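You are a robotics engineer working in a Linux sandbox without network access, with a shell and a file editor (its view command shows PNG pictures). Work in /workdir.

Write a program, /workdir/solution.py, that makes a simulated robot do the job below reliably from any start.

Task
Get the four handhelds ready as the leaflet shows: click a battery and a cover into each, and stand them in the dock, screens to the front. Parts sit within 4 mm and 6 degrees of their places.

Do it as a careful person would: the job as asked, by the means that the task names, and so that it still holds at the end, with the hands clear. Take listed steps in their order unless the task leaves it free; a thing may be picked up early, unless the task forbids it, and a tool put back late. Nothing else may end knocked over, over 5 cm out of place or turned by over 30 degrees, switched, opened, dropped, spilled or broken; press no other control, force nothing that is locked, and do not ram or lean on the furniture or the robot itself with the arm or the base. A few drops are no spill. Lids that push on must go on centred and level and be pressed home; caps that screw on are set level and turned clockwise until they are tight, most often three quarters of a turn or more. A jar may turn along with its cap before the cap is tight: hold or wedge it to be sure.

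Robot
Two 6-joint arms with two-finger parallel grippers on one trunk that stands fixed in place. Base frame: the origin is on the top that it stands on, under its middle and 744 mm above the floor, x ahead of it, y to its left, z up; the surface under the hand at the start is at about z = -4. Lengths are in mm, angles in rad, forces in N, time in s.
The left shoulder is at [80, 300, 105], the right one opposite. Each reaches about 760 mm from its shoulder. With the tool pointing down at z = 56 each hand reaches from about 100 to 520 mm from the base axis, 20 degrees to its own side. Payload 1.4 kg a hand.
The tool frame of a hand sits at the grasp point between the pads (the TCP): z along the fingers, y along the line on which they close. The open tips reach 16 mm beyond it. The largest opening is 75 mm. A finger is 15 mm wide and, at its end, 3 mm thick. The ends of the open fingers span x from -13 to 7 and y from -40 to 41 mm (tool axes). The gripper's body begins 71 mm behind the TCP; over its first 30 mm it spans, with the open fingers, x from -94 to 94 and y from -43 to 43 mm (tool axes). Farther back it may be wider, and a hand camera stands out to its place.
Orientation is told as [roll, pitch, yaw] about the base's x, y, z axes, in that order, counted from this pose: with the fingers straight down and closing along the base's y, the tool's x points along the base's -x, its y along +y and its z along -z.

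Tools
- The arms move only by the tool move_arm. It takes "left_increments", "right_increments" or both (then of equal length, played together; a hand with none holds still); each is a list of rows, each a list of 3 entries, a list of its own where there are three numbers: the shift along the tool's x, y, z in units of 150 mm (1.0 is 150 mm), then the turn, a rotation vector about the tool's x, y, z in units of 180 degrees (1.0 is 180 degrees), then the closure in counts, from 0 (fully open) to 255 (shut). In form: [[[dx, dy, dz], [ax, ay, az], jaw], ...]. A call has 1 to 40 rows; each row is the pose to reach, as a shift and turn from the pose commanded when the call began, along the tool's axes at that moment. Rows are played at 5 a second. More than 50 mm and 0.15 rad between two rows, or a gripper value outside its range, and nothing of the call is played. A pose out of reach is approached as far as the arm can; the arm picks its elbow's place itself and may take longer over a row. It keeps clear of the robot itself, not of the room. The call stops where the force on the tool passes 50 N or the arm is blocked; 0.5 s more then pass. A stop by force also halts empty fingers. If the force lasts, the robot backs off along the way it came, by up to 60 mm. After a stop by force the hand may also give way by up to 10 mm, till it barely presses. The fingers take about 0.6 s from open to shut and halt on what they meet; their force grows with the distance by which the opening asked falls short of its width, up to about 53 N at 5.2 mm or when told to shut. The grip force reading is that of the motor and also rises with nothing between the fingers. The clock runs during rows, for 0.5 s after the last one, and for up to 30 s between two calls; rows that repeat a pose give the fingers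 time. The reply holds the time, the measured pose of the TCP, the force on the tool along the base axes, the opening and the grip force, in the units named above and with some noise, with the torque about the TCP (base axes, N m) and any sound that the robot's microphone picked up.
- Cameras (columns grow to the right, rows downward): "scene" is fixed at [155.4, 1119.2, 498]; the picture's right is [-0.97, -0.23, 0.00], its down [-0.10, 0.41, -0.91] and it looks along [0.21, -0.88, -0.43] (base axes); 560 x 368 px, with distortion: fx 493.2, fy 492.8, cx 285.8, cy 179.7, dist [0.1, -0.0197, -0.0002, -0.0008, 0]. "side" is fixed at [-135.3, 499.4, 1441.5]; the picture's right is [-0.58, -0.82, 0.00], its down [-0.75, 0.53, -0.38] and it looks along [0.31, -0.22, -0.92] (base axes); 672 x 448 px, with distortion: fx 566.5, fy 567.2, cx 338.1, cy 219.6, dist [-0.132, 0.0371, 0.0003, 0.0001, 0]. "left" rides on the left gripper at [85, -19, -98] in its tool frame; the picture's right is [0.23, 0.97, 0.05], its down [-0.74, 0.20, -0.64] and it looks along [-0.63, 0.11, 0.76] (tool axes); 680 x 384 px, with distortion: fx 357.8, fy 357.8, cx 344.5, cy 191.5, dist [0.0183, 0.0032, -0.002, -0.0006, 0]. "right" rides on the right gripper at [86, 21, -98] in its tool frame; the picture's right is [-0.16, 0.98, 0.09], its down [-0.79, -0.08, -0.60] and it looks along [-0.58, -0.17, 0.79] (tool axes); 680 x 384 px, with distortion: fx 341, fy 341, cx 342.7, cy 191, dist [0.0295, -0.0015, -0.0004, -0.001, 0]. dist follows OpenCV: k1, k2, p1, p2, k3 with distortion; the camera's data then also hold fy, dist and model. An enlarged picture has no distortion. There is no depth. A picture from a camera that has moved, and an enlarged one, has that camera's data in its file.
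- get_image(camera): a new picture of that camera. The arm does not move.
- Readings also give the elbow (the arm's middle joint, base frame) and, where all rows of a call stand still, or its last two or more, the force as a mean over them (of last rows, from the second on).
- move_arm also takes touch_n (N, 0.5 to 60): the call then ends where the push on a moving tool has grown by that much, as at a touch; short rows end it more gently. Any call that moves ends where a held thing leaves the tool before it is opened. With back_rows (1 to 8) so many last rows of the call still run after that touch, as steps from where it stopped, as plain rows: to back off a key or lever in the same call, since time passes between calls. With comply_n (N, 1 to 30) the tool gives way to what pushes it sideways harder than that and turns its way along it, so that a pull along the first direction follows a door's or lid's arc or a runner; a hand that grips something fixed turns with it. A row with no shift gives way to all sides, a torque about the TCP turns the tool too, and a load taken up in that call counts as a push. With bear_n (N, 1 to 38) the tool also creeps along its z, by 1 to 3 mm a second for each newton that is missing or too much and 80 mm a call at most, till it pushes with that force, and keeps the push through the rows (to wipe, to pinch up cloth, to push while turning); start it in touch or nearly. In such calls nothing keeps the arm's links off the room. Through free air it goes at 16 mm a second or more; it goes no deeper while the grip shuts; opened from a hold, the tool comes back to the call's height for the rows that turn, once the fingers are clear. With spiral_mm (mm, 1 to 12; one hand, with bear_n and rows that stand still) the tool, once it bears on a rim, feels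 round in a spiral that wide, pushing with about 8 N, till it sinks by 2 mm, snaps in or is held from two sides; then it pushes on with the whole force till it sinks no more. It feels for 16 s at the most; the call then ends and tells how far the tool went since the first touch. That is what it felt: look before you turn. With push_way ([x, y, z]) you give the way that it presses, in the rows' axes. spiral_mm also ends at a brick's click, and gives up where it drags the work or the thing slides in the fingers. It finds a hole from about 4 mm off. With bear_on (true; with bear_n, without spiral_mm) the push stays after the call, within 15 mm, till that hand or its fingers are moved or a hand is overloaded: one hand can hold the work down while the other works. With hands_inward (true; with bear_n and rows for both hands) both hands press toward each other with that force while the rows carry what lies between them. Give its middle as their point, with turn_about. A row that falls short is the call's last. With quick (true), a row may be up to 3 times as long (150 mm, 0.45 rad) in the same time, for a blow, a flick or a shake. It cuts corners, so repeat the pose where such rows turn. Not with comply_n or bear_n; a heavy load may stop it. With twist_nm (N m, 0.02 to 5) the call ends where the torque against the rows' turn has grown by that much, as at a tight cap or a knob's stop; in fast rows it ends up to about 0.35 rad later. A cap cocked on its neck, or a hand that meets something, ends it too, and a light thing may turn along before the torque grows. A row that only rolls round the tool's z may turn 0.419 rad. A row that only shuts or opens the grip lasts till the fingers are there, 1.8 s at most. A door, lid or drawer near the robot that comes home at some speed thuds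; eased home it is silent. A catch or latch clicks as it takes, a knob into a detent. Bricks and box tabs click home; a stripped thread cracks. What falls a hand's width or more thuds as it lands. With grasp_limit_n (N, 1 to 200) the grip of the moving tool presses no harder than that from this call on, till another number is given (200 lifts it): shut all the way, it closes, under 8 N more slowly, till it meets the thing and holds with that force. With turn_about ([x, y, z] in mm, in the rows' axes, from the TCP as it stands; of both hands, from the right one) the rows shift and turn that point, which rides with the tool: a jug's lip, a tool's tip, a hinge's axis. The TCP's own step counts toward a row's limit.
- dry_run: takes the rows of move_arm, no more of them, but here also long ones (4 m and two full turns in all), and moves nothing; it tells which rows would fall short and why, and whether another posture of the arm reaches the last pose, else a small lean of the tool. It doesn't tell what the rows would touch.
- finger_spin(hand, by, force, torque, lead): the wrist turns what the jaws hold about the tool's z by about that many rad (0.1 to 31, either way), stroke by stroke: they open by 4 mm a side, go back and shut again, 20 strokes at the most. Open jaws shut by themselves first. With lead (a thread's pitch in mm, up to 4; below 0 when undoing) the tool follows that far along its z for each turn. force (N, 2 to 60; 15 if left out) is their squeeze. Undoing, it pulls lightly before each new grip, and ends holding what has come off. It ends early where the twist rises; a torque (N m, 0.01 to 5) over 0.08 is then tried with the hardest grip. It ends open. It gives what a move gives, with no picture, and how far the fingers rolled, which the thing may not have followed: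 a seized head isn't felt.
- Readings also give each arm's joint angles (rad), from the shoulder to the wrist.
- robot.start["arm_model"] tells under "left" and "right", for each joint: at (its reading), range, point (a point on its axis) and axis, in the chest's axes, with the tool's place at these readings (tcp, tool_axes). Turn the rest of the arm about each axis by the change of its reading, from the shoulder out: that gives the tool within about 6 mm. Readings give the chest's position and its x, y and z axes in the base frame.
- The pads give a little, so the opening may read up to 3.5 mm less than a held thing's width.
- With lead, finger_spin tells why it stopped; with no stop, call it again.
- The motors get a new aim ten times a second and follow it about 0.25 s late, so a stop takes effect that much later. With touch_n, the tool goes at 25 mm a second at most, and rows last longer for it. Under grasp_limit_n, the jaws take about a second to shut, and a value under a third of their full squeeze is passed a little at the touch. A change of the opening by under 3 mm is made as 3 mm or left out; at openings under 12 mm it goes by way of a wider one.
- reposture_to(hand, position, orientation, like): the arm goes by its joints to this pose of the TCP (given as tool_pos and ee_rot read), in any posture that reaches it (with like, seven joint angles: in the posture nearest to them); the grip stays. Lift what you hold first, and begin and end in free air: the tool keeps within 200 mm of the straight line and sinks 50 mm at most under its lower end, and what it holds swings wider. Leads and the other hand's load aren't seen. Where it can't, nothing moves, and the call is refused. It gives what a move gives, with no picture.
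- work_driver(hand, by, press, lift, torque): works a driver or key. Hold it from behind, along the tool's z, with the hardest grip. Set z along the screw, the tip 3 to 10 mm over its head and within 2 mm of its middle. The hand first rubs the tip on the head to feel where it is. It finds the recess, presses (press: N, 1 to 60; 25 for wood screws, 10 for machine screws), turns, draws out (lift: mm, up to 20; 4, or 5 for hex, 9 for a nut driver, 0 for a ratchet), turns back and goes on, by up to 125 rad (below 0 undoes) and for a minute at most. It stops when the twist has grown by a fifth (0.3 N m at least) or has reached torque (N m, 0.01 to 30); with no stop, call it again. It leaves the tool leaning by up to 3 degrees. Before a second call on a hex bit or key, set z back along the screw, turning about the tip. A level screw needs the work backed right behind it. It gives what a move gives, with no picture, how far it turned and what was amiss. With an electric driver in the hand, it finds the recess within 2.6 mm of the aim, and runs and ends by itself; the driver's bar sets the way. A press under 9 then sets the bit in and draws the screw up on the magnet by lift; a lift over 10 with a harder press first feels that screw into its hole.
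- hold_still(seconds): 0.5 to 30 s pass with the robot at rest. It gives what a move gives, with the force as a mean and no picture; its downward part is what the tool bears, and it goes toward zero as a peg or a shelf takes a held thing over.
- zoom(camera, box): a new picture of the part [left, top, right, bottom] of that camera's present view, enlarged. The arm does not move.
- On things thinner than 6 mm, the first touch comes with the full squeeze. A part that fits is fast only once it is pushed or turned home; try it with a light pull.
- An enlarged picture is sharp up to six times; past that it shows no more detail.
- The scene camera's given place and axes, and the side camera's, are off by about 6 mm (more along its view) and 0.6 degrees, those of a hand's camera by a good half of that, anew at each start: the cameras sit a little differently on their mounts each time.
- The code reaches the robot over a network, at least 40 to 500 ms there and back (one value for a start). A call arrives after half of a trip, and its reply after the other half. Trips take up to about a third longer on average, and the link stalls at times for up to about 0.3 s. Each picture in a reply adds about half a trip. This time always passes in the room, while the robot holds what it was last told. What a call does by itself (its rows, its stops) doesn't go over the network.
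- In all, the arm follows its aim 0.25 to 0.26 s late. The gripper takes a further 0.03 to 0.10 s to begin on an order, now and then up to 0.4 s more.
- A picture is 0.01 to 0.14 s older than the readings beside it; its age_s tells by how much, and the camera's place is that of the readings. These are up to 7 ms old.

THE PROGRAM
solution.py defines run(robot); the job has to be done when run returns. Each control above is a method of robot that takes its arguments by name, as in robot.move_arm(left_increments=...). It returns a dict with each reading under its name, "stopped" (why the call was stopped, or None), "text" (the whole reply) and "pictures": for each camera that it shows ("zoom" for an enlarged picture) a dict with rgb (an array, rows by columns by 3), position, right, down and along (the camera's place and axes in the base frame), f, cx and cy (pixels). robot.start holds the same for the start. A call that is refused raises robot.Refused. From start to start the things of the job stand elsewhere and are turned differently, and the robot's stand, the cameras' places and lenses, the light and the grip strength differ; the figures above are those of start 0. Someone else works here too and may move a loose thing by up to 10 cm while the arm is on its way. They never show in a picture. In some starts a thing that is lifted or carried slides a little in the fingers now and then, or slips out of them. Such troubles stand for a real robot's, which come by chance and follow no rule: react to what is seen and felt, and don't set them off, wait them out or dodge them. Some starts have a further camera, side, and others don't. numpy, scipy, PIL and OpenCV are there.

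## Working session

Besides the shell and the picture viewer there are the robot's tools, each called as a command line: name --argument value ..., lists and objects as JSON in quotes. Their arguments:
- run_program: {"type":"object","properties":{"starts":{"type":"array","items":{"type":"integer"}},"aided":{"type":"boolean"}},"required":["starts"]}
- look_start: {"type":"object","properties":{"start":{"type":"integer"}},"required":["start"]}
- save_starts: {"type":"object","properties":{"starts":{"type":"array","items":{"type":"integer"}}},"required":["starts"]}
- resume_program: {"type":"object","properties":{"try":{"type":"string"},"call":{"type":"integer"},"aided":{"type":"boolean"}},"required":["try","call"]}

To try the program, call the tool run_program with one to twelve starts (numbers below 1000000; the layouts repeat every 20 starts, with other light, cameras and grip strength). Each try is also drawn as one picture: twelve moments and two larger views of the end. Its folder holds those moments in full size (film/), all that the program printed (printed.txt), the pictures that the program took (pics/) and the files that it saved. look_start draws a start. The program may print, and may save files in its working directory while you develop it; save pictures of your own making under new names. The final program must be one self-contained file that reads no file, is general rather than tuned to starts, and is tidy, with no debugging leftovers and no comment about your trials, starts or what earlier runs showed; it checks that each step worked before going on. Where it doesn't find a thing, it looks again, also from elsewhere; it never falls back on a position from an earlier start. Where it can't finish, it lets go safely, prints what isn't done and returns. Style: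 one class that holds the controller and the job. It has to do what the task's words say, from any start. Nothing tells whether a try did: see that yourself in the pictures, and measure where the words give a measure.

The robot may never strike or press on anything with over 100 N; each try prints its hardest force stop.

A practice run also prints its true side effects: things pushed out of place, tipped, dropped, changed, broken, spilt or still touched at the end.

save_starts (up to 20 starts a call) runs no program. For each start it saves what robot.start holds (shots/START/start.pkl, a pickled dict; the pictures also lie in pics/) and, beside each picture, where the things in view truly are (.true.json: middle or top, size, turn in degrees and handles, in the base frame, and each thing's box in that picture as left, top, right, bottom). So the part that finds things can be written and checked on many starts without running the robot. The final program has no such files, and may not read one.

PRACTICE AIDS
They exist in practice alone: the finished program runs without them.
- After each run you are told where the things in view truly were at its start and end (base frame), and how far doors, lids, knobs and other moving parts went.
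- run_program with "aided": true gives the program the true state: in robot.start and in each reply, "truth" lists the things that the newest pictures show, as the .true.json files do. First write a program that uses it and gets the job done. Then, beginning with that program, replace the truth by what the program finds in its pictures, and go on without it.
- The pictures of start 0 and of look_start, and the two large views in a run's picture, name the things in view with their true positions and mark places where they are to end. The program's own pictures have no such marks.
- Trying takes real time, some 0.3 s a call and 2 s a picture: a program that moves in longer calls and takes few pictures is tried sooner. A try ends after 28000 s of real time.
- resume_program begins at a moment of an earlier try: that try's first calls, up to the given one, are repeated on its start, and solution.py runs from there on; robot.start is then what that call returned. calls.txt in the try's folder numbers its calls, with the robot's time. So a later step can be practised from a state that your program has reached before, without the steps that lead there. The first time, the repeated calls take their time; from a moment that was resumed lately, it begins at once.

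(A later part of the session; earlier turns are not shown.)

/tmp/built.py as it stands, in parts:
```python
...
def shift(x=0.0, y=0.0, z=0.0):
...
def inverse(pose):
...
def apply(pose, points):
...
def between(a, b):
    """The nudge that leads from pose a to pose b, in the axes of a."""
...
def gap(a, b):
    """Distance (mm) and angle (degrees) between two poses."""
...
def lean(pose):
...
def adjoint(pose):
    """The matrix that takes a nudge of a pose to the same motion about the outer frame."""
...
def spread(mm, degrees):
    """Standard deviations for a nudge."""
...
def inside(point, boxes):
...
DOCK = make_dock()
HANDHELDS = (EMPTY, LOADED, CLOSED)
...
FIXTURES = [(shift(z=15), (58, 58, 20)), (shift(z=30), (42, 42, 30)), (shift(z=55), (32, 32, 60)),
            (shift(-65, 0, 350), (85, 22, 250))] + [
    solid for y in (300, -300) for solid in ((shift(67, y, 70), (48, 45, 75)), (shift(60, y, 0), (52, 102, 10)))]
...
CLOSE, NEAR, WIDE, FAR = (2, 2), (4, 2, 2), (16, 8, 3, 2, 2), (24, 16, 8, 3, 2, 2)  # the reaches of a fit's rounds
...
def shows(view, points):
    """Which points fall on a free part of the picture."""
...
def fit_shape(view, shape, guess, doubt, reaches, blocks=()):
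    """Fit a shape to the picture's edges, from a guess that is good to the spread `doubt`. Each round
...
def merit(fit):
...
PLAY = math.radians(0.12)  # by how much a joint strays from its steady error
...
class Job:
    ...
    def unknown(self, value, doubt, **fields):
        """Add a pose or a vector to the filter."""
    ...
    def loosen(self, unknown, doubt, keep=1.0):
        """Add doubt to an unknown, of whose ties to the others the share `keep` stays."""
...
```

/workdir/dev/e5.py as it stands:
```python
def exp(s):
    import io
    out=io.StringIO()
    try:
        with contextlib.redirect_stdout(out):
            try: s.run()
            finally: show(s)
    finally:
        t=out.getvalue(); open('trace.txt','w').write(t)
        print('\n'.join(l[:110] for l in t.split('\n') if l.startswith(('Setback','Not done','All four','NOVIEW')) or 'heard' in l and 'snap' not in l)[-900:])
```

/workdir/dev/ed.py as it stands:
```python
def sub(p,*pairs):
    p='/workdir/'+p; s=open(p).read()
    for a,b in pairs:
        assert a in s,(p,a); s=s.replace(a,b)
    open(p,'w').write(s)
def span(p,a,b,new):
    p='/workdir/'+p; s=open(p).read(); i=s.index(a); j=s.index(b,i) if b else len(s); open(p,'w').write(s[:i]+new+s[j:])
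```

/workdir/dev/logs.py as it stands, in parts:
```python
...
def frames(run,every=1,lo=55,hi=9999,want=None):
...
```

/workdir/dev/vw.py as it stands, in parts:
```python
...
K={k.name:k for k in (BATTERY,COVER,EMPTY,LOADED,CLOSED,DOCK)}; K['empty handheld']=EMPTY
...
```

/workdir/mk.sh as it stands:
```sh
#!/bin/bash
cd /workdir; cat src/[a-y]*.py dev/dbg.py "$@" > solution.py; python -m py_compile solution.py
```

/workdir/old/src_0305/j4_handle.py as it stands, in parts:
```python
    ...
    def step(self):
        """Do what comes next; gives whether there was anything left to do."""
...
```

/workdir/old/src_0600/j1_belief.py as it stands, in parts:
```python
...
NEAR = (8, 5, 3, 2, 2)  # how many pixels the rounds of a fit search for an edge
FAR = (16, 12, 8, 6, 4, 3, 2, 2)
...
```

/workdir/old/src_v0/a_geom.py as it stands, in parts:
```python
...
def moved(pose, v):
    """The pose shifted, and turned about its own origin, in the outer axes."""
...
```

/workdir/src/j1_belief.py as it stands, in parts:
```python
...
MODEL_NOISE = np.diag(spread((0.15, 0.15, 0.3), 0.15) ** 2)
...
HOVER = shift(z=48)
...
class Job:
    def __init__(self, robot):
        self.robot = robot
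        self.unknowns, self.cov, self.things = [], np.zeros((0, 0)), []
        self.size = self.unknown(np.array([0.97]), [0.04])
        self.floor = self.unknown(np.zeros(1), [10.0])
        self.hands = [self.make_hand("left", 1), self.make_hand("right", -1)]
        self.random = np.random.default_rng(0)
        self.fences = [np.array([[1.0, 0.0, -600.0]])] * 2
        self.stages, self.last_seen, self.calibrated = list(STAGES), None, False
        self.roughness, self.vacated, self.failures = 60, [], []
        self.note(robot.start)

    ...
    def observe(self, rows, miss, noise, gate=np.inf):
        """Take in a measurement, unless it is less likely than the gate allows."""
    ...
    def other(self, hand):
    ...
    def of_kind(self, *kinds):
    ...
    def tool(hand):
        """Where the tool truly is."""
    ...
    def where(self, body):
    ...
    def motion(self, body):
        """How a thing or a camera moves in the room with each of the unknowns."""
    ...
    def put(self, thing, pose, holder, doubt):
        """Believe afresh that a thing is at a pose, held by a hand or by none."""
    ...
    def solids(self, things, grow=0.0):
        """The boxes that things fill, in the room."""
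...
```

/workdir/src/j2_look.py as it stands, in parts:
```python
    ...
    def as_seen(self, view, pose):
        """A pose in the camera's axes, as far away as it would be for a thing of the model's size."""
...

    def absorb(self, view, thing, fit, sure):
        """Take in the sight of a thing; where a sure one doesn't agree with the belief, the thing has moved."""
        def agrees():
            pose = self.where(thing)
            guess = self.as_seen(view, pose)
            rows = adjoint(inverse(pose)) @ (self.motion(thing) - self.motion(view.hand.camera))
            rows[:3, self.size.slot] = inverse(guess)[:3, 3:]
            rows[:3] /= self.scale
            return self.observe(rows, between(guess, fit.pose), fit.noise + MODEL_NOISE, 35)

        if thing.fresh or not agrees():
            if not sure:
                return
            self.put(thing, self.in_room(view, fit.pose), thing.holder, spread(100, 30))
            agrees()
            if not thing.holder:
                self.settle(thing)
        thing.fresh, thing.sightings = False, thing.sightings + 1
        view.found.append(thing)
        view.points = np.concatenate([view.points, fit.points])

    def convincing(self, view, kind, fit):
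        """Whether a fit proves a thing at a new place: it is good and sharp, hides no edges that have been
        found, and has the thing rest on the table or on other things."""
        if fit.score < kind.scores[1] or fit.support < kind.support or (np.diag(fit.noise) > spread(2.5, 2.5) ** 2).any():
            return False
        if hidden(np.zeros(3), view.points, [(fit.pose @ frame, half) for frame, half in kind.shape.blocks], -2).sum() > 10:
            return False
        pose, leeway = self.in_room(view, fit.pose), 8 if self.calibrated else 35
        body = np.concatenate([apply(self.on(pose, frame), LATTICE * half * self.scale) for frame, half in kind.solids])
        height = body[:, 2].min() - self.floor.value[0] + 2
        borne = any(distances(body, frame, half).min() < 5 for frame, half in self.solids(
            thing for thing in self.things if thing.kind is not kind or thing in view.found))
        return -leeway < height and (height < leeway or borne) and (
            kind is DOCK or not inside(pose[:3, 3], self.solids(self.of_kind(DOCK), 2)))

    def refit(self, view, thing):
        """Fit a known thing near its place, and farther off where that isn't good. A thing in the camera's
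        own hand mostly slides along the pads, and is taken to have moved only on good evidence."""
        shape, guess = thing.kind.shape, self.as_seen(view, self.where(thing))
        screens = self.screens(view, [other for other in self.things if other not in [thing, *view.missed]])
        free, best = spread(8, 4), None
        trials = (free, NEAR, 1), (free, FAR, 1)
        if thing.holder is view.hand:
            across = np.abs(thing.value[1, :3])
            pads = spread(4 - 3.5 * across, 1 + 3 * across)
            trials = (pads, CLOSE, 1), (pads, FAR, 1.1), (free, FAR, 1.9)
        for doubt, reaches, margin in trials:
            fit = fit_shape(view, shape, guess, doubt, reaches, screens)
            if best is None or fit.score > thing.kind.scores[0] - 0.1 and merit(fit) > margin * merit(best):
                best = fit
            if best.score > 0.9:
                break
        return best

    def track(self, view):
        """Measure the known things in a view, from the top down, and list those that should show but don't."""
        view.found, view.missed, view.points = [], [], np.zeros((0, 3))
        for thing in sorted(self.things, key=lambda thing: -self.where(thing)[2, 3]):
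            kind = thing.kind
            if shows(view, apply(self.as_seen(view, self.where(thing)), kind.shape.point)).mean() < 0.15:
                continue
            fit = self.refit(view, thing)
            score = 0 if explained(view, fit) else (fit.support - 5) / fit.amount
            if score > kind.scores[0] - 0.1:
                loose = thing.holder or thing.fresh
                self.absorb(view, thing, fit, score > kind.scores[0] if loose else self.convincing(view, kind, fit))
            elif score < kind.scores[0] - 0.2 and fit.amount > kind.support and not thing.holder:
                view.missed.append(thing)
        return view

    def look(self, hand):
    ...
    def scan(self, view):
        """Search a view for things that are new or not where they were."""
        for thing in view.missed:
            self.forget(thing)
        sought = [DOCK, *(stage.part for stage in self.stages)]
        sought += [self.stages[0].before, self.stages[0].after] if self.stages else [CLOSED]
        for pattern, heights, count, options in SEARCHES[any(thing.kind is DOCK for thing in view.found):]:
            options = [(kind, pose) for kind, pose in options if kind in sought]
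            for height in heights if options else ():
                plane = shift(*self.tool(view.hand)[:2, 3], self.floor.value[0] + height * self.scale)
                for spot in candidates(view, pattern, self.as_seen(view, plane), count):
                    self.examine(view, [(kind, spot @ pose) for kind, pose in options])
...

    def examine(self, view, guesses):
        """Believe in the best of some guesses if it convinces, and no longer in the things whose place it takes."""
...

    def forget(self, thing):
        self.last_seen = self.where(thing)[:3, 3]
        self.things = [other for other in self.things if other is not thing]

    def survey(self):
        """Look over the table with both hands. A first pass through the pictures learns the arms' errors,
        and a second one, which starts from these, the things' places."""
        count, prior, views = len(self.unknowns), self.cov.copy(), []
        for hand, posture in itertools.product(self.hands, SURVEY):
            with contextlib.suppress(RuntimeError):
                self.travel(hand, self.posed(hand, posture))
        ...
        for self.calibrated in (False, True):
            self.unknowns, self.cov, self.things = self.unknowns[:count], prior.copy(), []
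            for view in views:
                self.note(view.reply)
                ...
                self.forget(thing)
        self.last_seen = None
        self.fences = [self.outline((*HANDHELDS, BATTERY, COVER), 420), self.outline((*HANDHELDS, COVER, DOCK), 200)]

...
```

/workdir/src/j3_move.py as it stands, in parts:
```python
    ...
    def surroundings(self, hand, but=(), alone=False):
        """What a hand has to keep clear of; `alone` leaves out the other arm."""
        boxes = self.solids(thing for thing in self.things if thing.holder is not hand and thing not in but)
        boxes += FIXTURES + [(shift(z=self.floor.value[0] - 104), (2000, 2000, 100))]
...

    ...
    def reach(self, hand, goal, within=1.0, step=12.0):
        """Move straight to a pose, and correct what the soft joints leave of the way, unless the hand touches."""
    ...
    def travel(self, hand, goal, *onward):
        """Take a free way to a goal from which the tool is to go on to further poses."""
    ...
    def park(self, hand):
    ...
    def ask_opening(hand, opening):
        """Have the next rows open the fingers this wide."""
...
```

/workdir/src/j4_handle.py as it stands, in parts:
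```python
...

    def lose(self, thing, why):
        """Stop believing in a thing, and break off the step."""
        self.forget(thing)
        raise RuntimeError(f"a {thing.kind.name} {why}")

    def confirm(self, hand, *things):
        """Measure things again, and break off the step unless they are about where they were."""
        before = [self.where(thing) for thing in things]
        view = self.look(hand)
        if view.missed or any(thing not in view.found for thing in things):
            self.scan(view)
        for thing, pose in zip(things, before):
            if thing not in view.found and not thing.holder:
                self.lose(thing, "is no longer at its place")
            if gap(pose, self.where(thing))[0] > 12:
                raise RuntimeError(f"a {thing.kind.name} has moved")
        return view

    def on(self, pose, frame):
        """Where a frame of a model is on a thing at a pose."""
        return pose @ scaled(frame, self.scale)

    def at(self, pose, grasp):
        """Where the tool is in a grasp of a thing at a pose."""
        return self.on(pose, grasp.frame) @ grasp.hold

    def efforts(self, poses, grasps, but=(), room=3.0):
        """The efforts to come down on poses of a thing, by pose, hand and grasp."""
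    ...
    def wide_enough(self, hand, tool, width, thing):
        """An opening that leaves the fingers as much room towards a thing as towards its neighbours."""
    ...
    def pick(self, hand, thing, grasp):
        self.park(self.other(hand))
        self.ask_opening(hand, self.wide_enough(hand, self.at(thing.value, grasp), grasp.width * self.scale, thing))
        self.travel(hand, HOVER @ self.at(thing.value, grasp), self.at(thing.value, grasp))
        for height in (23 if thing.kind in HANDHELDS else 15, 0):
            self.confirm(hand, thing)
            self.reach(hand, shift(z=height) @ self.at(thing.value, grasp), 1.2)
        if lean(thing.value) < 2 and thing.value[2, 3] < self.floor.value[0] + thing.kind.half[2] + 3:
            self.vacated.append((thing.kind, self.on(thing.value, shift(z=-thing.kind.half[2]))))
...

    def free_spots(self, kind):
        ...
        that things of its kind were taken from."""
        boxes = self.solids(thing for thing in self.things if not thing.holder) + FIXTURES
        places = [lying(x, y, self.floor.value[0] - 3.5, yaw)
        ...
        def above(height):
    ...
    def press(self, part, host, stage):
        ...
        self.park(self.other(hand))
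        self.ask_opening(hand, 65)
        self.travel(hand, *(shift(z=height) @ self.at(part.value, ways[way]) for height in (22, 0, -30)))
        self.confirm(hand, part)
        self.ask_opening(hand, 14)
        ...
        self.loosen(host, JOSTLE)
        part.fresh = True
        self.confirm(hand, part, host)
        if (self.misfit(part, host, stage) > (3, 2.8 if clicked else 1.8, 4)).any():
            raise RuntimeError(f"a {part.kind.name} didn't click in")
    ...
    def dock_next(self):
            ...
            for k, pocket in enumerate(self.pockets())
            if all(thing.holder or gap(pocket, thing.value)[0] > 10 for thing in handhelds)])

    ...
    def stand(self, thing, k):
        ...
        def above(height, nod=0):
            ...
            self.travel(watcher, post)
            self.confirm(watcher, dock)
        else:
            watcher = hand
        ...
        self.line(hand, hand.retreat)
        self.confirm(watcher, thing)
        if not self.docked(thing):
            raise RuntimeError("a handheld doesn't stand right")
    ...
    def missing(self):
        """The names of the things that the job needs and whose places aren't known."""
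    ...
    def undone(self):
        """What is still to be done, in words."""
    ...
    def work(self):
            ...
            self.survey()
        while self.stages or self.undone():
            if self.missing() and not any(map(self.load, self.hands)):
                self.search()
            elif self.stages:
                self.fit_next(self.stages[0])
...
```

```bash
cd /workdir && cat dev/dbg.py dev/logs.py dev/fr.py dev/vw.py dev/lib.py; ls dev runs | head -150
```

```text
import pickle
np.set_printoptions(precision=2,suppress=True,linewidth=200)
DEG=np.array([1,1,1,57.3,57.3,57.3])
class Rec:
    def __init__(s,robot): s.r=robot; s.start=robot.start; s.Refused=robot.Refused; s.log=[]; s.job=None; s.truth=robot.start.get('truth')
    def __getattr__(s,name):
        def call(**kw):
            snap=pickle.dumps({k:v for k,v in s.job.snapshot().items()}) if name=='get_image' else None
            r=getattr(s.r,name)(**kw); s.log.append((name,kw,dict(r),snap))
            if name=='dry_run' and 'short' in r['text'] and 'short' not in s.log[-2][2]['text']: print(f'   #{len(s.log)} dry',len(list(kw.values())[0]),r['text'][r['text'].find('('):][:70])
            if r.get('truth'): s.truth=r['truth']
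            return r
        return call
def _snapshot(s):
    return dict(cov=s.cov.astype(np.float32) if 0 else None,values=[u.value for u in s.unknowns],cams={h.name:s.where(h.camera) for h in s.hands},tools={h.name:s.tool(h) for h in s.hands},scale=s.scale,things=[(t.kind.name,s.where(t),t.holder and t.holder.name) for t in s.things])
Job.snapshot=_snapshot
def extra(r): return [l for l in r['text'].split('\n') if not l.startswith(('left_','right_','chest','clock','left joints','right joints','stops so far'))]
def show(job,things=None):
    for t in sorted(things or job.things,key=lambda t:t.kind.name):
        P=job.where(t); print('   ',t.kind.name,P[:3,3].round(1),round(heading(P),1),round(lean(P),1))
def run(robot):
    rec=Rec(robot)
    if 'RESUME' in globals():
        print('resume start keys',[k for k in robot.start if not k.startswith(('left','right'))],list(robot.start.get('pictures',{})))
        rec.start=dict(robot.start); rec.start.update(robot.hold_still(seconds=0.5)); rec.start['pictures']={c:robot.get_image(camera=c)['pictures'][c] for c in ('left','right')}
    job=rec.job=Job(rec)
    try: exp(job)
    finally: pickle.dump((rec.start,rec.log),open('log.pkl','wb'))
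def _name(a):
    if isinstance(a,SimpleNamespace):
        if hasattr(a,'kind'): return ('empt' if a.kind is EMPTY else a.kind.name.split()[-1][:4])+('H' if a.kind in HANDHELDS else '')+str(JOB[0].where(a)[:3,3].round().astype(int).tolist())
        if hasattr(a,'jaw'): return a.name[0].upper()
        if hasattr(a,'hold'): return 'g(%d,%d,y%d)'%(heading(a.frame),round(-math.degrees(math.atan2(-a.hold[0,2],-a.hold[2,2]))),a.frame[1,3])
        return ''
    if isinstance(a,np.ndarray) and a.shape==(4,4): return str(a[:3,3].round().astype(int).tolist()+[round(heading(a))])
    return str(a) if isinstance(a,(int,np.integer,str)) else ''
JOB=[None]
def _trace(n):
    f=getattr(Job,n)
    def g(s,*a,**k):
        JOB[0]=s; print(f'#{len(s.robot.log)} t{s.reply["clock"]:.0f}',n.upper(),*[_name(x) for x in a]); return f(s,*a,**k)
    setattr(Job,n,g)
for _n in 'pick lay_down insert press hand_over stand search'.split():
    if hasattr(Job,_n): _trace(_n)
_vp=Job.viewpoint
def _viewpoint(s,*a,**k):
    r=_vp(s,*a,**k)
    if r is None: print('NOVIEW',a[0].name)
    return r
Job.viewpoint=_viewpoint
_cmd=Job.command
def _command(s,h,steps,**k):
    try: return _cmd(s,h,steps,**k)
    finally:
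        e=extra(s.reply)
        if e or np.linalg.norm(h.force)>9: print(f'   #{len(s.robot.log)}',h.name[0],'F',h.force,'z %.1f'%s.tool(h)[2,3],'op',h.opening,*e)
Job.command=_command
_fit=fit_shape; FITS=[]
def fit_shape(view,shape,*a,**k):
    f=_fit(view,shape,*a,**k); FITS.append((shape,f)); return f
_mis=Job.misfit
def _misfit(s,*a):
    m=_mis(s,*a)
    if m[0]<15 and (m[0]>1.3 or m[2]>2.5): print('   misfit',m)
    return m
Job.misfit=_misfit
_trk=Job.track
def _track(s,view):
    JOB[0]=s; FITS.clear(); held=[(t,t.value) for t in s.things if t.holder]; _trk(s,view)
    if view.missed: print(f'   #{len(s.robot.log)} missed',*map(_name,view.missed))
    for t,v in held:
        if t not in view.found: print(f'   #{len(s.robot.log)} held not seen by',view.hand.name,[(float(round(f.score,2)),round(f.amount)) for sh,f in FITS if sh is t.kind.shape])
        elif gap(v,t.value)[0]>1.5 or gap(v,t.value)[1]>1.2: print(f'   #{len(s.robot.log)} slid',(between(v,t.value)*DEG).round(1))
    return view
Job.track=_track
_dis=Job.examine
def _examine(s,view,g):
    JOB[0]=s; k=len(view.found); FITS.clear(); _dis(s,view,g)
    if len(s.fences[0])>1 and len(view.found)>k: t=view.found[-1]; print(f'   #{len(s.robot.log)} discover',_name(t),'lean %.0f score %.2f'%(lean(t.value),max(f.score for _,f in FITS)))
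Job.examine=_examine
# iterate over logged pictures with the belief restored
from vw import *
class _R:
    def get_image(s,camera): return s.r
def frames(run,every=1,lo=55,hi=9999,want=None):
    st,log=loadlog(run); r=_R(); r.start=st; job=Job(r); ids=[i for i,l in enumerate(log) if l[0]=='get_image' and lo<=i+1<=hi]
    for i in ids[::every]:
        n,kw,r.r,snap=log[i]; sn=pickle.loads(snap)
        if want and not want(sn,kw['camera']): continue
        job.note(next(l[2] for l in log[i::-1] if l[0] not in ('get_image','dry_run')))
        for u,v in zip(job.unknowns[:12],sn['values']): u.value=v
        job.things=[SimpleNamespace(slot=j,kind=K[k],value=P,holder=None,held=h) for j,(k,P,h) in enumerate(sn['things'])]
        v=job.photograph(job.hands[kw['camera']=='right']); v.missed=[]; v.truth=r.r.get('truth'); yield i+1,job,v
# fr.py run kind lo hi : refit with the current code
from logs import *
for i,job,v in frames(sys.argv[1],1,int(sys.argv[3]),int(sys.argv[4])):
    for t in job.things:
        if sys.argv[2] in t.kind.name and (sys.argv[2]==t.kind.name or ' ' in sys.argv[2]):
            g=job.as_seen(v,t.value); f=job.refit(v,t)
            if f.amount>10: print(i,v.hand.name[0],t.held or '',t.value[:2,3].round(),'score %.2f amount %.0f shows %.2f'%(f.score,f.amount,shows(v,apply(g,t.kind.shape.point)).mean()),(between(g,f.pose)*[1,1,1,57,57,57]).round(1),(np.sqrt(np.diag(f.noise))*[1,1,1,57,57,57]).round(1))
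# vw.py run idx... : pictures with the belief before each
from lib import *
K={k.name:k for k in (BATTERY,COVER,EMPTY,LOADED,CLOSED,DOCK)}; K['empty handheld']=EMPTY
def loadlog(run):
    f=glob.glob(f'/workdir/runs/{run}*/log.pkl'); return pickle.load(open(sorted(f,key=len)[0],'rb'))
if __name__=='__main__':
    st,log=loadlog(sys.argv[1]); ims=[]; ids=[i for i,l in enumerate(log) if l[0]=='get_image']
    a=[x for x in sys.argv[2:] if x[0]!='+']; raw='+raw' in sys.argv
    for i in a:
        i=int(i); i=ids[i] if i<0 else max(j for j in ids if j<i)
        n,kw,r,snap=log[i]; sn=pickle.loads(snap); v=make_view(r['pictures'][kw['camera']])
        o=draw(v,[] if raw else [(K[k].shape,scaled(inverse(sn['cams'][kw['camera']])@P,1/sn['scale'])) for k,P,h in sn['things']]); cv2.putText(o,f'{i+1} {kw["camera"]}',(5,25),0,.9,(0,0,255),2); ims.append(o)
    mont(ims,'/workdir/dev/m1.png',2 if len(ims)>1 else 1,0.55 if len(ims)>1 else 1)
import pickle, json, glob, sys, os, time
_src=''.join(open(f).read() for f in sorted(glob.glob('/workdir/src/*.py')))
open('/tmp/built.py','w').write(_src); exec(compile(_src,'/tmp/built.py','exec'))
np.set_printoptions(precision=2,suppress=True,linewidth=200)
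sys.path.insert(0,'/workdir/dev')
from mont import mont
def start(s): return pickle.load(open(f'/workdir/shots/{s}/start.pkl','rb'))
def truth(s):
    T={}
    for f in glob.glob(f'/workdir/shots/{s%20}/pics/*.true.json')+glob.glob(f'/workdir/shots/{s%20+20}/pics/*.true.json'):
        for t in json.load(open(f))['things']:
            if not any(k[0]==t['name'] and abs(k[1][0]-t['centre'][0])+abs(k[1][1]-t['centre'][1])<30 for k in T): T[(t['name'],tuple(t['centre']))]=t
    return list(T.values())
def tpose(t):
    T=lying(*t['centre'],t['yaw'])
    if t['name']=='charging dock': T[2,3]=t['foot_top_z'][0]
    return T
def draw(view,items,k=2,gamma=.7):
    o=cv2.resize(np.clip(view.colour[...,:3],0,255).astype(np.uint8)[...,::-1],None,fx=k,fy=k,interpolation=cv2.INTER_CUBIC)
    o=(255*(o/255.)**gamma).astype(np.uint8)
    cs,_=cv2.findContours(cv2.resize((view.free>1000).astype(np.uint8),None,fx=k,fy=k,interpolation=0),cv2.RETR_LIST,1); cv2.drawContours(o,cs,-1,(255,0,255),1)
    for it in items:
        sh,T=it[:2]; i,P,px,n,w=edges_in(view,sh,T,it[3] if len(it)>3 else ())
        for p in px: cv2.circle(o,tuple(np.rint(((p+.5)*k-.5)*16).astype(int)),12,(0,255,0),-1,cv2.LINE_AA,4)
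        if len(it)>2 and len(px): cv2.putText(o,it[2],tuple((px.mean(0)*k).astype(int)),0,0.5,(255,255,0),2)
    return o
def show(job):
    for t in sorted(job.things,key=lambda t:t.kind.name):
        P=job.where(t); print('   ',t.kind.name,P[:3,3].round(1),round(heading(P),1),round(lean(P),1),np.sqrt(np.diag(job.cov)[t.slot])[:3].round(1))
dev:
ba1.pkl
ba1.py
ba2.py
ba2z.py
ba3.pkl
ba3.py
bench.py
calls.py
common.py
crop.py
dbg.py
det1.py
dk.py
dry.py
e1.py
e2.py
e3.py
e4.py
e5.py
e6.py
e7.py
ed.py
err1.py
err2.py
err3.py
exp_base.py
fe.py
fing.py
fr.py
ft.py
held.py
hm.py
ho.py
kin0.py
lay.py
lib.py
logs.py
m1.png
m2.png
mkbench.py
mont.py
moved.py
near.py
pm.py
pole.py
rect.py
res.py
rp.py
sim.py
sv.py
t1.py
vw.py

runs:
002_start3
003_start12
004_start3
005_start11
006_start0
006_start14
006_start19
006_start4
006_start5
006_start9
008_start3
009_start3
010_start3
011_start3
012_start3
013_start3
014_start3
015_start3
016_start1
016_start13
016_start15
016_start6
017_start1
017_start13
017_start15
017_start6
018_start3
019_start15
019_start3
019_start6
019_start9
020_start15
020_start2
020_start3
020_start6
020_start7
020_start8
021_start100
021_start104
022_start100
022_start50
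022_start52
022_start54
```

```bash
cd /workdir && cp -r src old/src_0835 && cd dev && cat > /tmp/p1.py <<'EOF'
from ed import *
span('src/j2_look.py','    def absorb(self, view, thing, fit, sure):','        if thing.fresh or not agrees():','''    def sight(self, view, thing):
        """How the pose of a thing in a view changes with each of the unknowns."""
        pose = self.where(thing)
        rows = adjoint(inverse(pose)) @ (self.motion(thing) - self.motion(view.hand.camera))
        rows[:3, self.size.slot] = inverse(self.as_seen(view, pose))[:3, 3:]
        rows[:3] /= self.scale
        return rows

    def absorb(self, view, thing, fit, sure):
        """Take in the fit of a thing; where a sure one doesn't agree with the belief, the thing has moved."""
        def agrees():
            miss = between(self.as_seen(view, self.where(thing)), fit.pose)
            return self.observe(self.sight(view, thing), miss, fit.noise + MODEL_NOISE, 35)

''')
span('src/j2_look.py','    def refit(self, view, thing):','    def track(self, view):','''    def refit(self, view, thing):
        """Fit a known thing near its place, and farther off where that isn't good. Things mostly slide along
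        the pads or the top that bears them, and are taken to have moved in other ways only on good evidence."""
        shape, guess = thing.kind.shape, self.as_seen(view, self.where(thing))
        screens = self.screens(view, [other for other in self.things if other not in [thing, *view.missed]])
        rows, normal, free = self.sight(view, thing), np.abs(thing.value[1 if thing.holder else 2, :3]), spread(8, 4)
        likely = np.clip(2 * np.sqrt(np.diag(rows @ self.cov @ rows.T)), spread(4.5 - 4 * normal, 0.8 + 3 * normal), free)
        best = fit_shape(view, shape, guess, likely, CLOSE if thing.holder is view.hand else NEAR, screens)
        for doubt, margin in ((likely, 1.1), (free, 1.2 if thing.fresh else 1.9)):
            if best.score * margin < 1:
                fit = fit_shape(view, shape, guess, doubt, FAR, screens)
                if fit.score > thing.kind.scores[0] - 0.1 and merit(fit) > margin * merit(best):
                    best = fit
        return best

''')
sub('src/j2_look.py',
('''        return -leeway < height and (height < leeway or borne) and (
            kind is DOCK or not inside(pose[:3, 3], self.solids(self.of_kind(DOCK), 2)))
''','''        if kind is DOCK:
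            return abs(height) < leeway and lean(pose) < leeway / 3
        return -leeway < height and (height < leeway or borne) and not inside(pose[:3, 3], self.solids(self.of_kind(DOCK), 2))
'''),
('''        for thing in view.missed:
            self.forget(thing)
        sought''','''        for thing in view.missed:
            self.miss(thing)
        for thing in self.lost:
            self.examine(view, [(thing.kind, self.as_seen(view, thing.value))])
        sought'''),
('''    def forget(self, thing):
        self.last_seen = self.where(thing)[:3, 3]
        self.things = [other for other in self.things if other is not thing]
''','''    def forget(self, thing):
        self.things = [other for other in self.things if other is not thing]

    def miss(self, thing):
        """Count a thing as lost. The arms keep clear of its last place until all things are found again."""
        self.last_seen = self.where(thing)[:3, 3]
        self.forget(thing)
        if not thing.holder:
            self.lost.append(thing)
'''),
('''            self.unknowns, self.cov, self.things = self.unknowns[:count], prior.copy(), []
''','''            self.unknowns, self.cov, self.things, self.lost = self.unknowns[:count], prior.copy(), [], []
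'''),
('''        self.last_seen = None
        self.fences''','''        anchor = sum(np.eye(len(self.cov))[hand.base.slot] for hand in self.hands)[[0, 1, 2, 5]]
        self.observe(anchor, np.zeros(4), 0.0)  # no picture tells where the whole scene is, so keep it from drifting
        self.last_seen = None
        self.fences'''))
sub('src/j1_belief.py',('self.roughness, self.vacated, self.failures = 60, [], []','self.roughness, self.vacated, self.failures, self.lost = 60, [], [], []'))
sub('src/j3_move.py',('boxes = self.solids(thing for thing in self.things if thing.holder is not hand and thing not in but)','boxes = self.solids(thing for thing in self.things + self.lost if thing.holder is not hand and thing not in but)'))
span('src/j4_handle.py','    def lose(self, thing, why):','    def on(self, pose, frame):','''    def lose(self, thing, why):
        """Count a thing as lost, and break off the step."""
        self.miss(thing)
        raise RuntimeError(f"a {thing.kind.name} {why}")

    def confirm(self, hand, *things):
        """Measure things again, and break off the step if one has gone or moved. Gives those that lie unseen."""
        before = [self.where(thing) for thing in things]
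        view = self.look(hand)
        if view.missed or any(thing not in view.found for thing in things):
            self.scan(view)
        for thing, pose in zip(things, before):
            if thing not in self.things or gap(pose, self.where(thing))[0] > 12:
                raise RuntimeError(f"a {thing.kind.name} is no longer at its place")
        return [thing for thing in things if thing not in view.found and not thing.holder]

    def hover(self, hand, things, place, *onward):
        """Go to the place from which the tool is to work on some things, and see them, if need be from beside it."""
        self.park(self.other(hand))
        for aside in (0, 55, -55):
            self.travel(hand, shift(z=abs(aside) / 3) @ place @ shift(y=aside), *onward)
            unseen = self.confirm(hand, *things)
            if not unseen:
                return self.travel(hand, place, *onward) if aside else None
        return self.lose(unseen[0], "can't be seen at its place")

''')
sub('src/j4_handle.py',
('''        self.park(self.other(hand))
        self.ask_opening(hand, self.wide_enough(hand, self.at(thing.value, grasp), grasp.width * self.scale, thing))
        self.travel(hand, HOVER @ self.at(thing.value, grasp), self.at(thing.value, grasp))
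        for height in (23 if thing.kind in HANDHELDS else 15, 0):
            self.confirm(hand, thing)
            self.reach(hand, shift(z=height) @ self.at(thing.value, grasp), 1.2)
''','''        self.ask_opening(hand, self.wide_enough(hand, self.at(thing.value, grasp), grasp.width * self.scale, thing))
        self.hover(hand, [thing], HOVER @ self.at(thing.value, grasp), self.at(thing.value, grasp))
        self.reach(hand, shift(z=23 if thing.kind in HANDHELDS else 15) @ self.at(thing.value, grasp), 1.2)
        self.confirm(hand, thing)
        self.reach(hand, self.at(thing.value, grasp), 1.2)
'''),
('boxes = self.solids(thing for thing in self.things if not thing.holder) + FIXTURES','boxes = self.solids(thing for thing in self.things + self.lost if not thing.holder) + FIXTURES'),
('''        self.park(self.other(hand))
        self.travel(hand, HOVER @ spot @ inverse(thing.value), spot @ inverse(thing.value))
        self.confirm(hand, thing)
''','''        self.hover(hand, [thing], HOVER @ spot @ inverse(thing.value), spot @ inverse(thing.value))
'''),
('''        self.park(self.other(hand))
        self.travel(hand, above(36), above(0))
        self.confirm(hand, part, host)
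''','''        self.hover(hand, [part, host], above(36), above(0))
'''),
('''        self.park(self.other(hand))
        self.ask_opening(hand, 65)
        self.travel(hand, *(shift(z=height) @ self.at(part.value, ways[way]) for height in (22, 0, -30)))
        self.confirm(hand, part)
''','''        self.ask_opening(hand, 65)
        self.hover(hand, [part], *(shift(z=height) @ self.at(part.value, ways[way]) for height in (22, 0, -30)))
'''),
('''        part.fresh = True
        self.confirm(hand, part, host)
''','''        self.put(part, part.value, None, spread(3, 2))
        part.fresh = True
        self.hover(hand, [part, host], self.tool(hand), hand.aim)
'''),
('''            if all(thing.holder or gap(pocket, thing.value)[0] > 10 for thing in handhelds)])''','''            if all(thing.holder or gap(pocket, thing.value)[0] > 50 for thing in handhelds + self.lost)])'''),
('''            self.confirm(watcher, dock)
''','''            if self.confirm(watcher, dock):
                raise RuntimeError("the dock can't be seen")
'''),
('''        self.confirm(watcher, thing)
        if not self.docked''','''        if self.confirm(watcher, thing):
            self.lose(thing, "can't be seen in its pocket")
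        if not self.docked'''),
('''        while self.stages or self.undone():
''','''        while self.stages or self.undone():
            if not self.missing():
                self.lost = []
'''))
EOF
python /tmp/p1.py 2>&1 || (cp /tmp/p1.py ./p1_tmp.py && python p1_tmp.py; rm p1_tmp.py); cat sim.py sv.py rp.py
```

```text
Traceback (most recent call last):
  File "/tmp/p1.py", line 1, in <module>
    from ed import *
ModuleNotFoundError: No module named 'ed'
# planner only: ideal arms, no pictures
from lib import *
exec(open('/workdir/dev/dbg.py').read())
import io,contextlib
EXTRA=json.load(open('/workdir/dev/leaf.json')) if os.path.exists('/workdir/dev/leaf.json') else {}
class Ideal:
    class Refused(Exception): pass
    def __init__(s,n):
        s.start=start(n%40); s.log=[]; s.r={k:v for k,v in s.start.items() if k!='pictures'}; s.r['text']='heard: snap'; s.r['stopped']=None; s.least=999; s.T=truth(n)
        s.leaf=([t for t in s.T if t['name']=='leaflet']+[EXTRA.get(str(n%20))])[0]
    def move_arm(s,**kw):
        s.log.append(0); s.r=dict(s.r)
        for h in s.job.hands:
            rows=kw.get(h.name+'_increments')
            if not rows: continue
            T0=Job.reading(s.r,h); prev=T0; assert len(rows)<=40
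            for row in rows:
                T=T0@nudge(np.r_[np.array(row[0])*150,np.array(row[1])*np.pi]); g=gap(prev,T); assert g[0]<50 and g[1]<8.5,g; prev=T
                if s.leaf:
                    B=s.job.balls(h,joints_of(h.arm,inverse(h.arm.foot)@T),h.opening,s.job.load(h)); L=s.leaf; a,b,c=L['size']; P=np.abs(apply(inverse(lying(*L['centre'][:2],L['centre'][2]-c/2,L['yaw'])),B[:,:3]))
                    e=np.c_[P[:,0]-a/2,(P[:,1]*c+P[:,2]*b/2-b*c/2)/math.hypot(c,b/2),P[:,2]-c]; d=(np.linalg.norm(np.maximum(e,0),axis=1)+np.minimum(e.max(1),0)-B[:,3]).min()
                    if d<s.least: s.least=d; s.when=len(s.log)
            s.r[h.name+'_tool_pos']=T[:3,3]; s.r[h.name+'_ee_rot']=Rotation.from_matrix((T@DOWN)[:3,:3]).as_euler('xyz'); s.r['clock']+=len(rows)/5+.8
            s.r[h.name+'_opening']=75-row[2]/3.4 if row[2]<255 else h.want
        return s.r
    def hold_still(s,**k): return s.r
    def dry_run(s,**k): assert len(list(k.values())[0])<=40; return dict(text='')
class SJ(Job):
    def survey(s):
        for h in s.hands:
            for p in SURVEY: s.travel(h,s.posed(h,p))
        T=s.robot.T; s.size.value[0]=[t['size'][0]/360 for t in T if 'dock' in t['name']][0]; rng=np.random.default_rng(s.n)
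        for t in T:
            k={'handheld':EMPTY,'battery':BATTERY,'battery cover':COVER,'charging dock':DOCK}.get(t['name'])
            if k: s.things.append(s.new_thing(k,tpose(t)@turn(z=rng.uniform(0,360) if s.n>=20 and k is BATTERY else 180*rng.integers(2) if s.n>=20 and k is EMPTY else 0)))
            if k is EMPTY: s.floor.value[0]=t['foot_top_z'][0]
        for h in s.hands:
            h.bias.value=np.radians(rng.normal(0,1,6)*[0,.3,.3,2,1.5,2]); h.base.value=h.base.value@shift(np.degrees(h.bias.value[3])*3.9)@turn(y=-1)
        s.fences = [s.outline((*HANDHELDS, BATTERY, COVER), 420), s.outline((*HANDHELDS, COVER, DOCK), 200)]
        R=np.full((2*int(CHART_HALF[1]/3)+1,2*int(CHART_HALF[0]/3)+1),5,np.float32)
        for k in (EMPTY,BATTERY,COVER,DOCK):
            P=np.concatenate([apply(f,LATTICE*(h+14))[:,:2] for f,h in s.solids(s.of_kind(k))]); C=cv2.boxPoints(cv2.minAreaRect(((P-CHART_MIDDLE)/3+np.array(R.shape[::-1])//2).astype(np.float32))); cv2.fillConvexPoly(R,C.astype(np.int32),60)
        s.roughness=R; s.calibrated=True
        for h in s.hands: s.park(h)
    def look(s,h): return SimpleNamespace(found=list(s.things),missed=[],hand=h)
    def scan(s,*a,**k): pass
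    def grip(s,h,t,g): h.want=g.width*s.scale; Job.grip(s,h,t,g)
    def release(s,h,t):
        Job.release(s,h,t)
        if t.kind is not CLOSED and t.value[2,3]>s.floor.value[0]+15: t.value=shift(z=-4.5)@t.value
        if t.kind is CLOSED and t.value[2,3]>60: t.value=t.value@shift(y=4)
def one(n,verbose=False):
    r=Ideal(n); job=r.job=SJ(r); job.n=n; out=io.StringIO(); t0=time.time(); res='ok'
    with contextlib.redirect_stdout(out):
        try: job.run()
        except Exception as e:
            import traceback; res=repr(e); traceback.print_exc(file=out)
    txt='\n'.join(l for l in out.getvalue().split('\n') if not l.startswith('   '))
    if verbose: print(txt)
    print(n,res,'docked',sum(map(job.docked,job.of_kind(CLOSED))),'calls',len(r.log),'t %.0f cpu %.0f'%(r.r['clock'],time.time()-t0),'relays',txt.count('LAY_DOWN batt['),txt.count('LAY_DOWN cove['),txt.count('LAY_DOWN coveH'),'blind',txt.count('NOVIEW'),'overs',txt.count('HAND_OVER'),'setbacks',txt.count('etback'),'leaf %.0f'%r.least,getattr(r,'when',''),flush=True)
    return job
if __name__=='__main__':
    for n in sys.argv[1:]: one(int(n),len(sys.argv)==2)
# sv.py name.. : survey from logged pictures
from lib import *
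class R:
    class Refused(Exception): pass
    def __init__(s,st,log): s.start=st; s.L=log; s.k=0; s.log=[]
    def get_image(s,camera): s.k+=1; s.log=[0]*s.k; return s.L[s.k-1][2]
class J(Job):
    def travel(s,h,g):
        r=s.robot
        while r.L[r.k][0]!='get_image':
            if 'left_tool_pos' in r.L[r.k][2]: s.note(r.L[r.k][2])
            r.k+=1
def nm(job,t): return t.kind.name[:1]+t.kind.name[13:14]+t.kind.name[-7:-4]+str(job.where(t)[:3,3].round().astype(int).tolist())
def verbose():
    _s=Job.scan
    def scan(s,v):
        f=list(v.found); t0=time.time(); _s(s,v); print(v.hand.name[0],len(f),'missed',*[nm(s,t) for t in v.missed],'new',*[nm(s,t) for t in v.found if t not in f],'%.1fs'%(time.time()-t0))
    Job.scan=scan
def report(job,n):
    T=truth(n); E=[]; ghosts=[]
    for t in job.things:
        c=[x for x in T if x['name']=={BATTERY.name:'battery',COVER.name:'battery cover',DOCK.name:'charging dock'}.get(t.kind.name,'handheld')]
        x=min(c,key=lambda x:gap(tpose(x),t.value)[0]); d=t.value[:3,3]-tpose(x)[:3,3]; a=(heading(t.value)-x['yaw']+90)%(180 if t.kind is COVER else 360)-90
        if np.linalg.norm(d)<25: E.append(np.r_[d,a,lean(t.value)])
        else: ghosts.append(nm(job,t))
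    E=np.array(E); return f'n {len(E)} ghosts {ghosts} mean {E.mean(0).round(1)} dev {np.abs(E-E.mean(0)).max(0).round(1)} scale {job.scale:.3f}/{[t["size"][0]/360 for t in T if "dock" in t["name"]][0]:.3f} sight {sorted(t.sightings for t in job.things)}'
if __name__=='__main__':
    if '+v' in sys.argv: verbose()
    for a in sys.argv[1:]:
        if a[0]=='+': continue
        st,log=pickle.load(open(f'/workdir/surveys/{a}.pkl','rb')); job=J(R(st,log)); t0=time.time(); job.survey()
        print(a,'%.0fs'%(time.time()-t0),report(job,int(a.split('start')[1])))
# replay a logged run with the run's own solution.py (or current src with cur=True), up to call n
import pickle,glob,sys,io,contextlib
sys.path.insert(0,'/workdir/dev')
class Stop(BaseException): pass
def replay(run,n=10**9,cur=False,quiet=True):
    d=sorted(glob.glob(f'/workdir/runs/{run}*'),key=len)[0]; st,log=pickle.load(open(d+'/log.pkl','rb'))
    path='/workdir/solution.py' if cur else d+'/solution.py'; G={}; exec(compile(open(path).read(),path,'exec'),G)
    class R:
        start=st; k=0
        class Refused(Exception): pass
        def __getattr__(s,name):
            def call(**kw):
                if s.k>=min(n,len(log)): raise Stop
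                l=log[s.k]; s.k+=1
                if l[0]!=name or set(l[1])!=set(kw): print('DIVERGED at',s.k); raise Stop
                return l[2]
            return call
    rec=G['Rec'](R()); job=rec.job=G['Job'](rec)
    try:
        with contextlib.redirect_stdout(io.StringIO()) if quiet else contextlib.nullcontext(): G['exp'](job)
    except Stop: pass
    except Exception as e: print('EXC',repr(e))
    G['job']=G['s']=job; G['log']=log; G['start_']=st
    src=open('/workdir/dev/lib.py').read(); exec('import pickle,json,glob,sys,time\n'+src[src.index('np.set_print'):src.index('def show')],G)
    return G
```

```bash
cd /workdir/dev && export OMP_NUM_THREADS=1 OPENBLAS_NUM_THREADS=1 && python - <<'EOF'
from ed import *
sub('dev/logs.py',("        job.things=[SimpleNamespace(slot=j,kind=K[k],value=P,holder=None,held=h) for j,(k,P,h) in enumerate(sn['things'])]\n",
"""        job.unknowns=job.unknowns[:12]; m=job.unknowns[-1].slot.stop; job.cov=np.zeros((m,m)); job.calibrated=True
        for h in job.hands: job.loosen(h.play,[PLAY]*6)
        H={h.name:h for h in job.hands}
        job.things=[job.unknown(inverse(job.tool(H[h]))@P if h else P,spread(.5,.2),kind=K[k],holder=H.get(h),held=h,fresh=False,firm=False,sightings=1) for j,(k,P,h) in enumerate(sn['things'])]
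"""))
EOF
cat > rf.py <<'EOF'
# compare refit with the free fit on all logged frames
from logs import *
for run in sys.argv[1:]:
    n=0; t1=t2=0
    for i,job,v in frames(run,1):
        for t in job.things:
            g=job.as_seen(v,t.value)
            if t.holder is v.hand or shows(v,apply(g,t.kind.shape.point)).mean()<.15: continue
            t0=time.time(); f=job.refit(v,t); t1+=time.time()-t0
            sc=job.screens(v,[o for o in job.things if o is not t]); t0=time.time()
            o=fit_shape(v,t.kind.shape,g,spread(8,4),NEAR,sc)
            if o.score<.9:
                p=fit_shape(v,t.kind.shape,g,spread(8,4),FAR,sc)
                if p.score>t.kind.scores[0]-.1 and merit(p)>merit(o): o=p
            t2+=time.time()-t0; n+=1
            S=lambda f:(f.support-5)/max(f.amount,1); th=t.kind.scores[0]-.1
            if max(f.amount,o.amount)>t.kind.support and (S(f)>th)!=(S(o)>th): print(run,i,t.kind.name[-7:],t.held or '','new %.2f old %.2f amt %.0f'%(f.score,o.score,f.amount),np.round(gap(g,f.pose),1),np.round(gap(g,o.pose),1))
    print(run,n,'time %.0f %.0f'%(t1,t2))
EOF
(python rf.py 022_start54 020_start2 > /tmp/a.txt &  python rf.py 022_start100 020_start6 > /tmp/b.txt; wait; cat /tmp/a.txt /tmp/b.txt | cut -c1-120 | head -90)
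```

```text
022_start54 622 time 15 14
020_start2 458 time 8 7
022_start100 422 cover  new 0.65 old 0.75 amt 95 [1.1 0.8] [15.3  2.7]
022_start100 541 time 12 11
020_start6 274 h cover  new 0.59 old 0.72 amt 64 [2.  0.3] [7.5 3.7]
020_start6 542 h cover right new 0.92 old 0.20 amt 152 [294.   98.9] [2.6 0.7]
020_start6 496 time 9 8
```

```bash
cd /workdir/dev && export OMP_NUM_THREADS=1 OPENBLAS_NUM_THREADS=1 && sed -i 's/g=job.as_seen(v,t.value)/g=job.as_seen(v,job.where(t))/' fr.py rf.py && python fr.py 022_start54 dock 500 560 | cut -c1-130; (python sim.py 0 5 14 > /tmp/a.txt & python sv.py 017_start6 017_start13 > /tmp/b.txt; wait; cat /tmp/a.txt /tmp/b.txt); ls ../surveys
```

```text
500 l  [465.  -6.] score 0.87 amount 155 shows 0.62 [-2.5 -2.7 -0.3 -0.   0.5  0.5] [0.4 0.7 0.7 0.3 0.2 0.2]
509 l  [466.  -6.] score 0.60 amount 114 shows 0.62 [-1.4  1.  -0.6  0.2  0.1  0.2] [1.2 0.4 1.3 0.4 0.3 0.1]
546 l  [467.  -5.] score 0.76 amount 141 shows 0.68 [ 1.5 -1.5  0.2  0.5 -0.4 -0.3] [0.2 0.4 0.5 0.4 0.2 0.2]
549 l  [466.  -5.] score 0.79 amount 136 shows 0.66 [-0.  -0.3  0.2 -0.1 -0.1 -0.2] [0.2 0.4 0.5 0.3 0.3 0.2]
551 l  [466.  -5.] score 0.78 amount 137 shows 0.67 [-0.  -0.3  0.3 -0.  -0.1 -0.1] [0.2 0.4 0.5 0.3 0.3 0.2]
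555 l  [465.  -5.] score 0.79 amount 136 shows 0.66 [-0.  -0.2  0.2 -0.  -0.1 -0.1] [0.2 0.4 0.5 0.3 0.3 0.2]
557 l  [465.  -5.] score 0.75 amount 138 shows 0.73 [ 0.  -0.3  0.3  0.  -0.1 -0.1] [0.2 0.4 0.4 0.4 0.2 0.2]
0 ok docked 4 calls 242 t 516 cpu 22 relays 0 1 0 blind 0 overs 4 setbacks 0 leaf 999 
5 ok docked 4 calls 242 t 515 cpu 27 relays 0 1 0 blind 0 overs 4 setbacks 0 leaf 999 
14 ok docked 4 calls 232 t 492 cpu 20 relays 0 0 0 blind 0 overs 4 setbacks 0 leaf 65 165
017_start6 44s n 13 ghosts [] mean [-9.3 -2.2  7.  -0.1  0.1] dev [1.3 1.  0.3 0.4 0.1] scale 0.994/0.994 sight [2, 3, 3, 4, 5, 5, 5, 6, 6, 6, 7, 7, 10]
017_start13 37s n 13 ghosts [] mean [-6.8 -2.   3.3  0.2  0.1] dev [1.5 0.6 0.6 0.8 0.2] scale 0.981/0.983 sight [1, 2, 2, 3, 4, 5, 5, 6, 6, 8, 8, 8, 12]
014_start3.pkl
015_start3.pkl
017_start1.pkl
017_start13.pkl
017_start15.pkl
017_start6.pkl
bench_014.pk
bench_015.pk
bench_017_start1.pk
bench_017_start13.pk
bench_017_start15.pk
```

```bash
cd /workdir && df -h . | tail -1; du -sh runs; ./mk.sh dev/e5.py
```

```text
/dev/vda        252G  6.6G   75G   9% /
4.7G	runs
```

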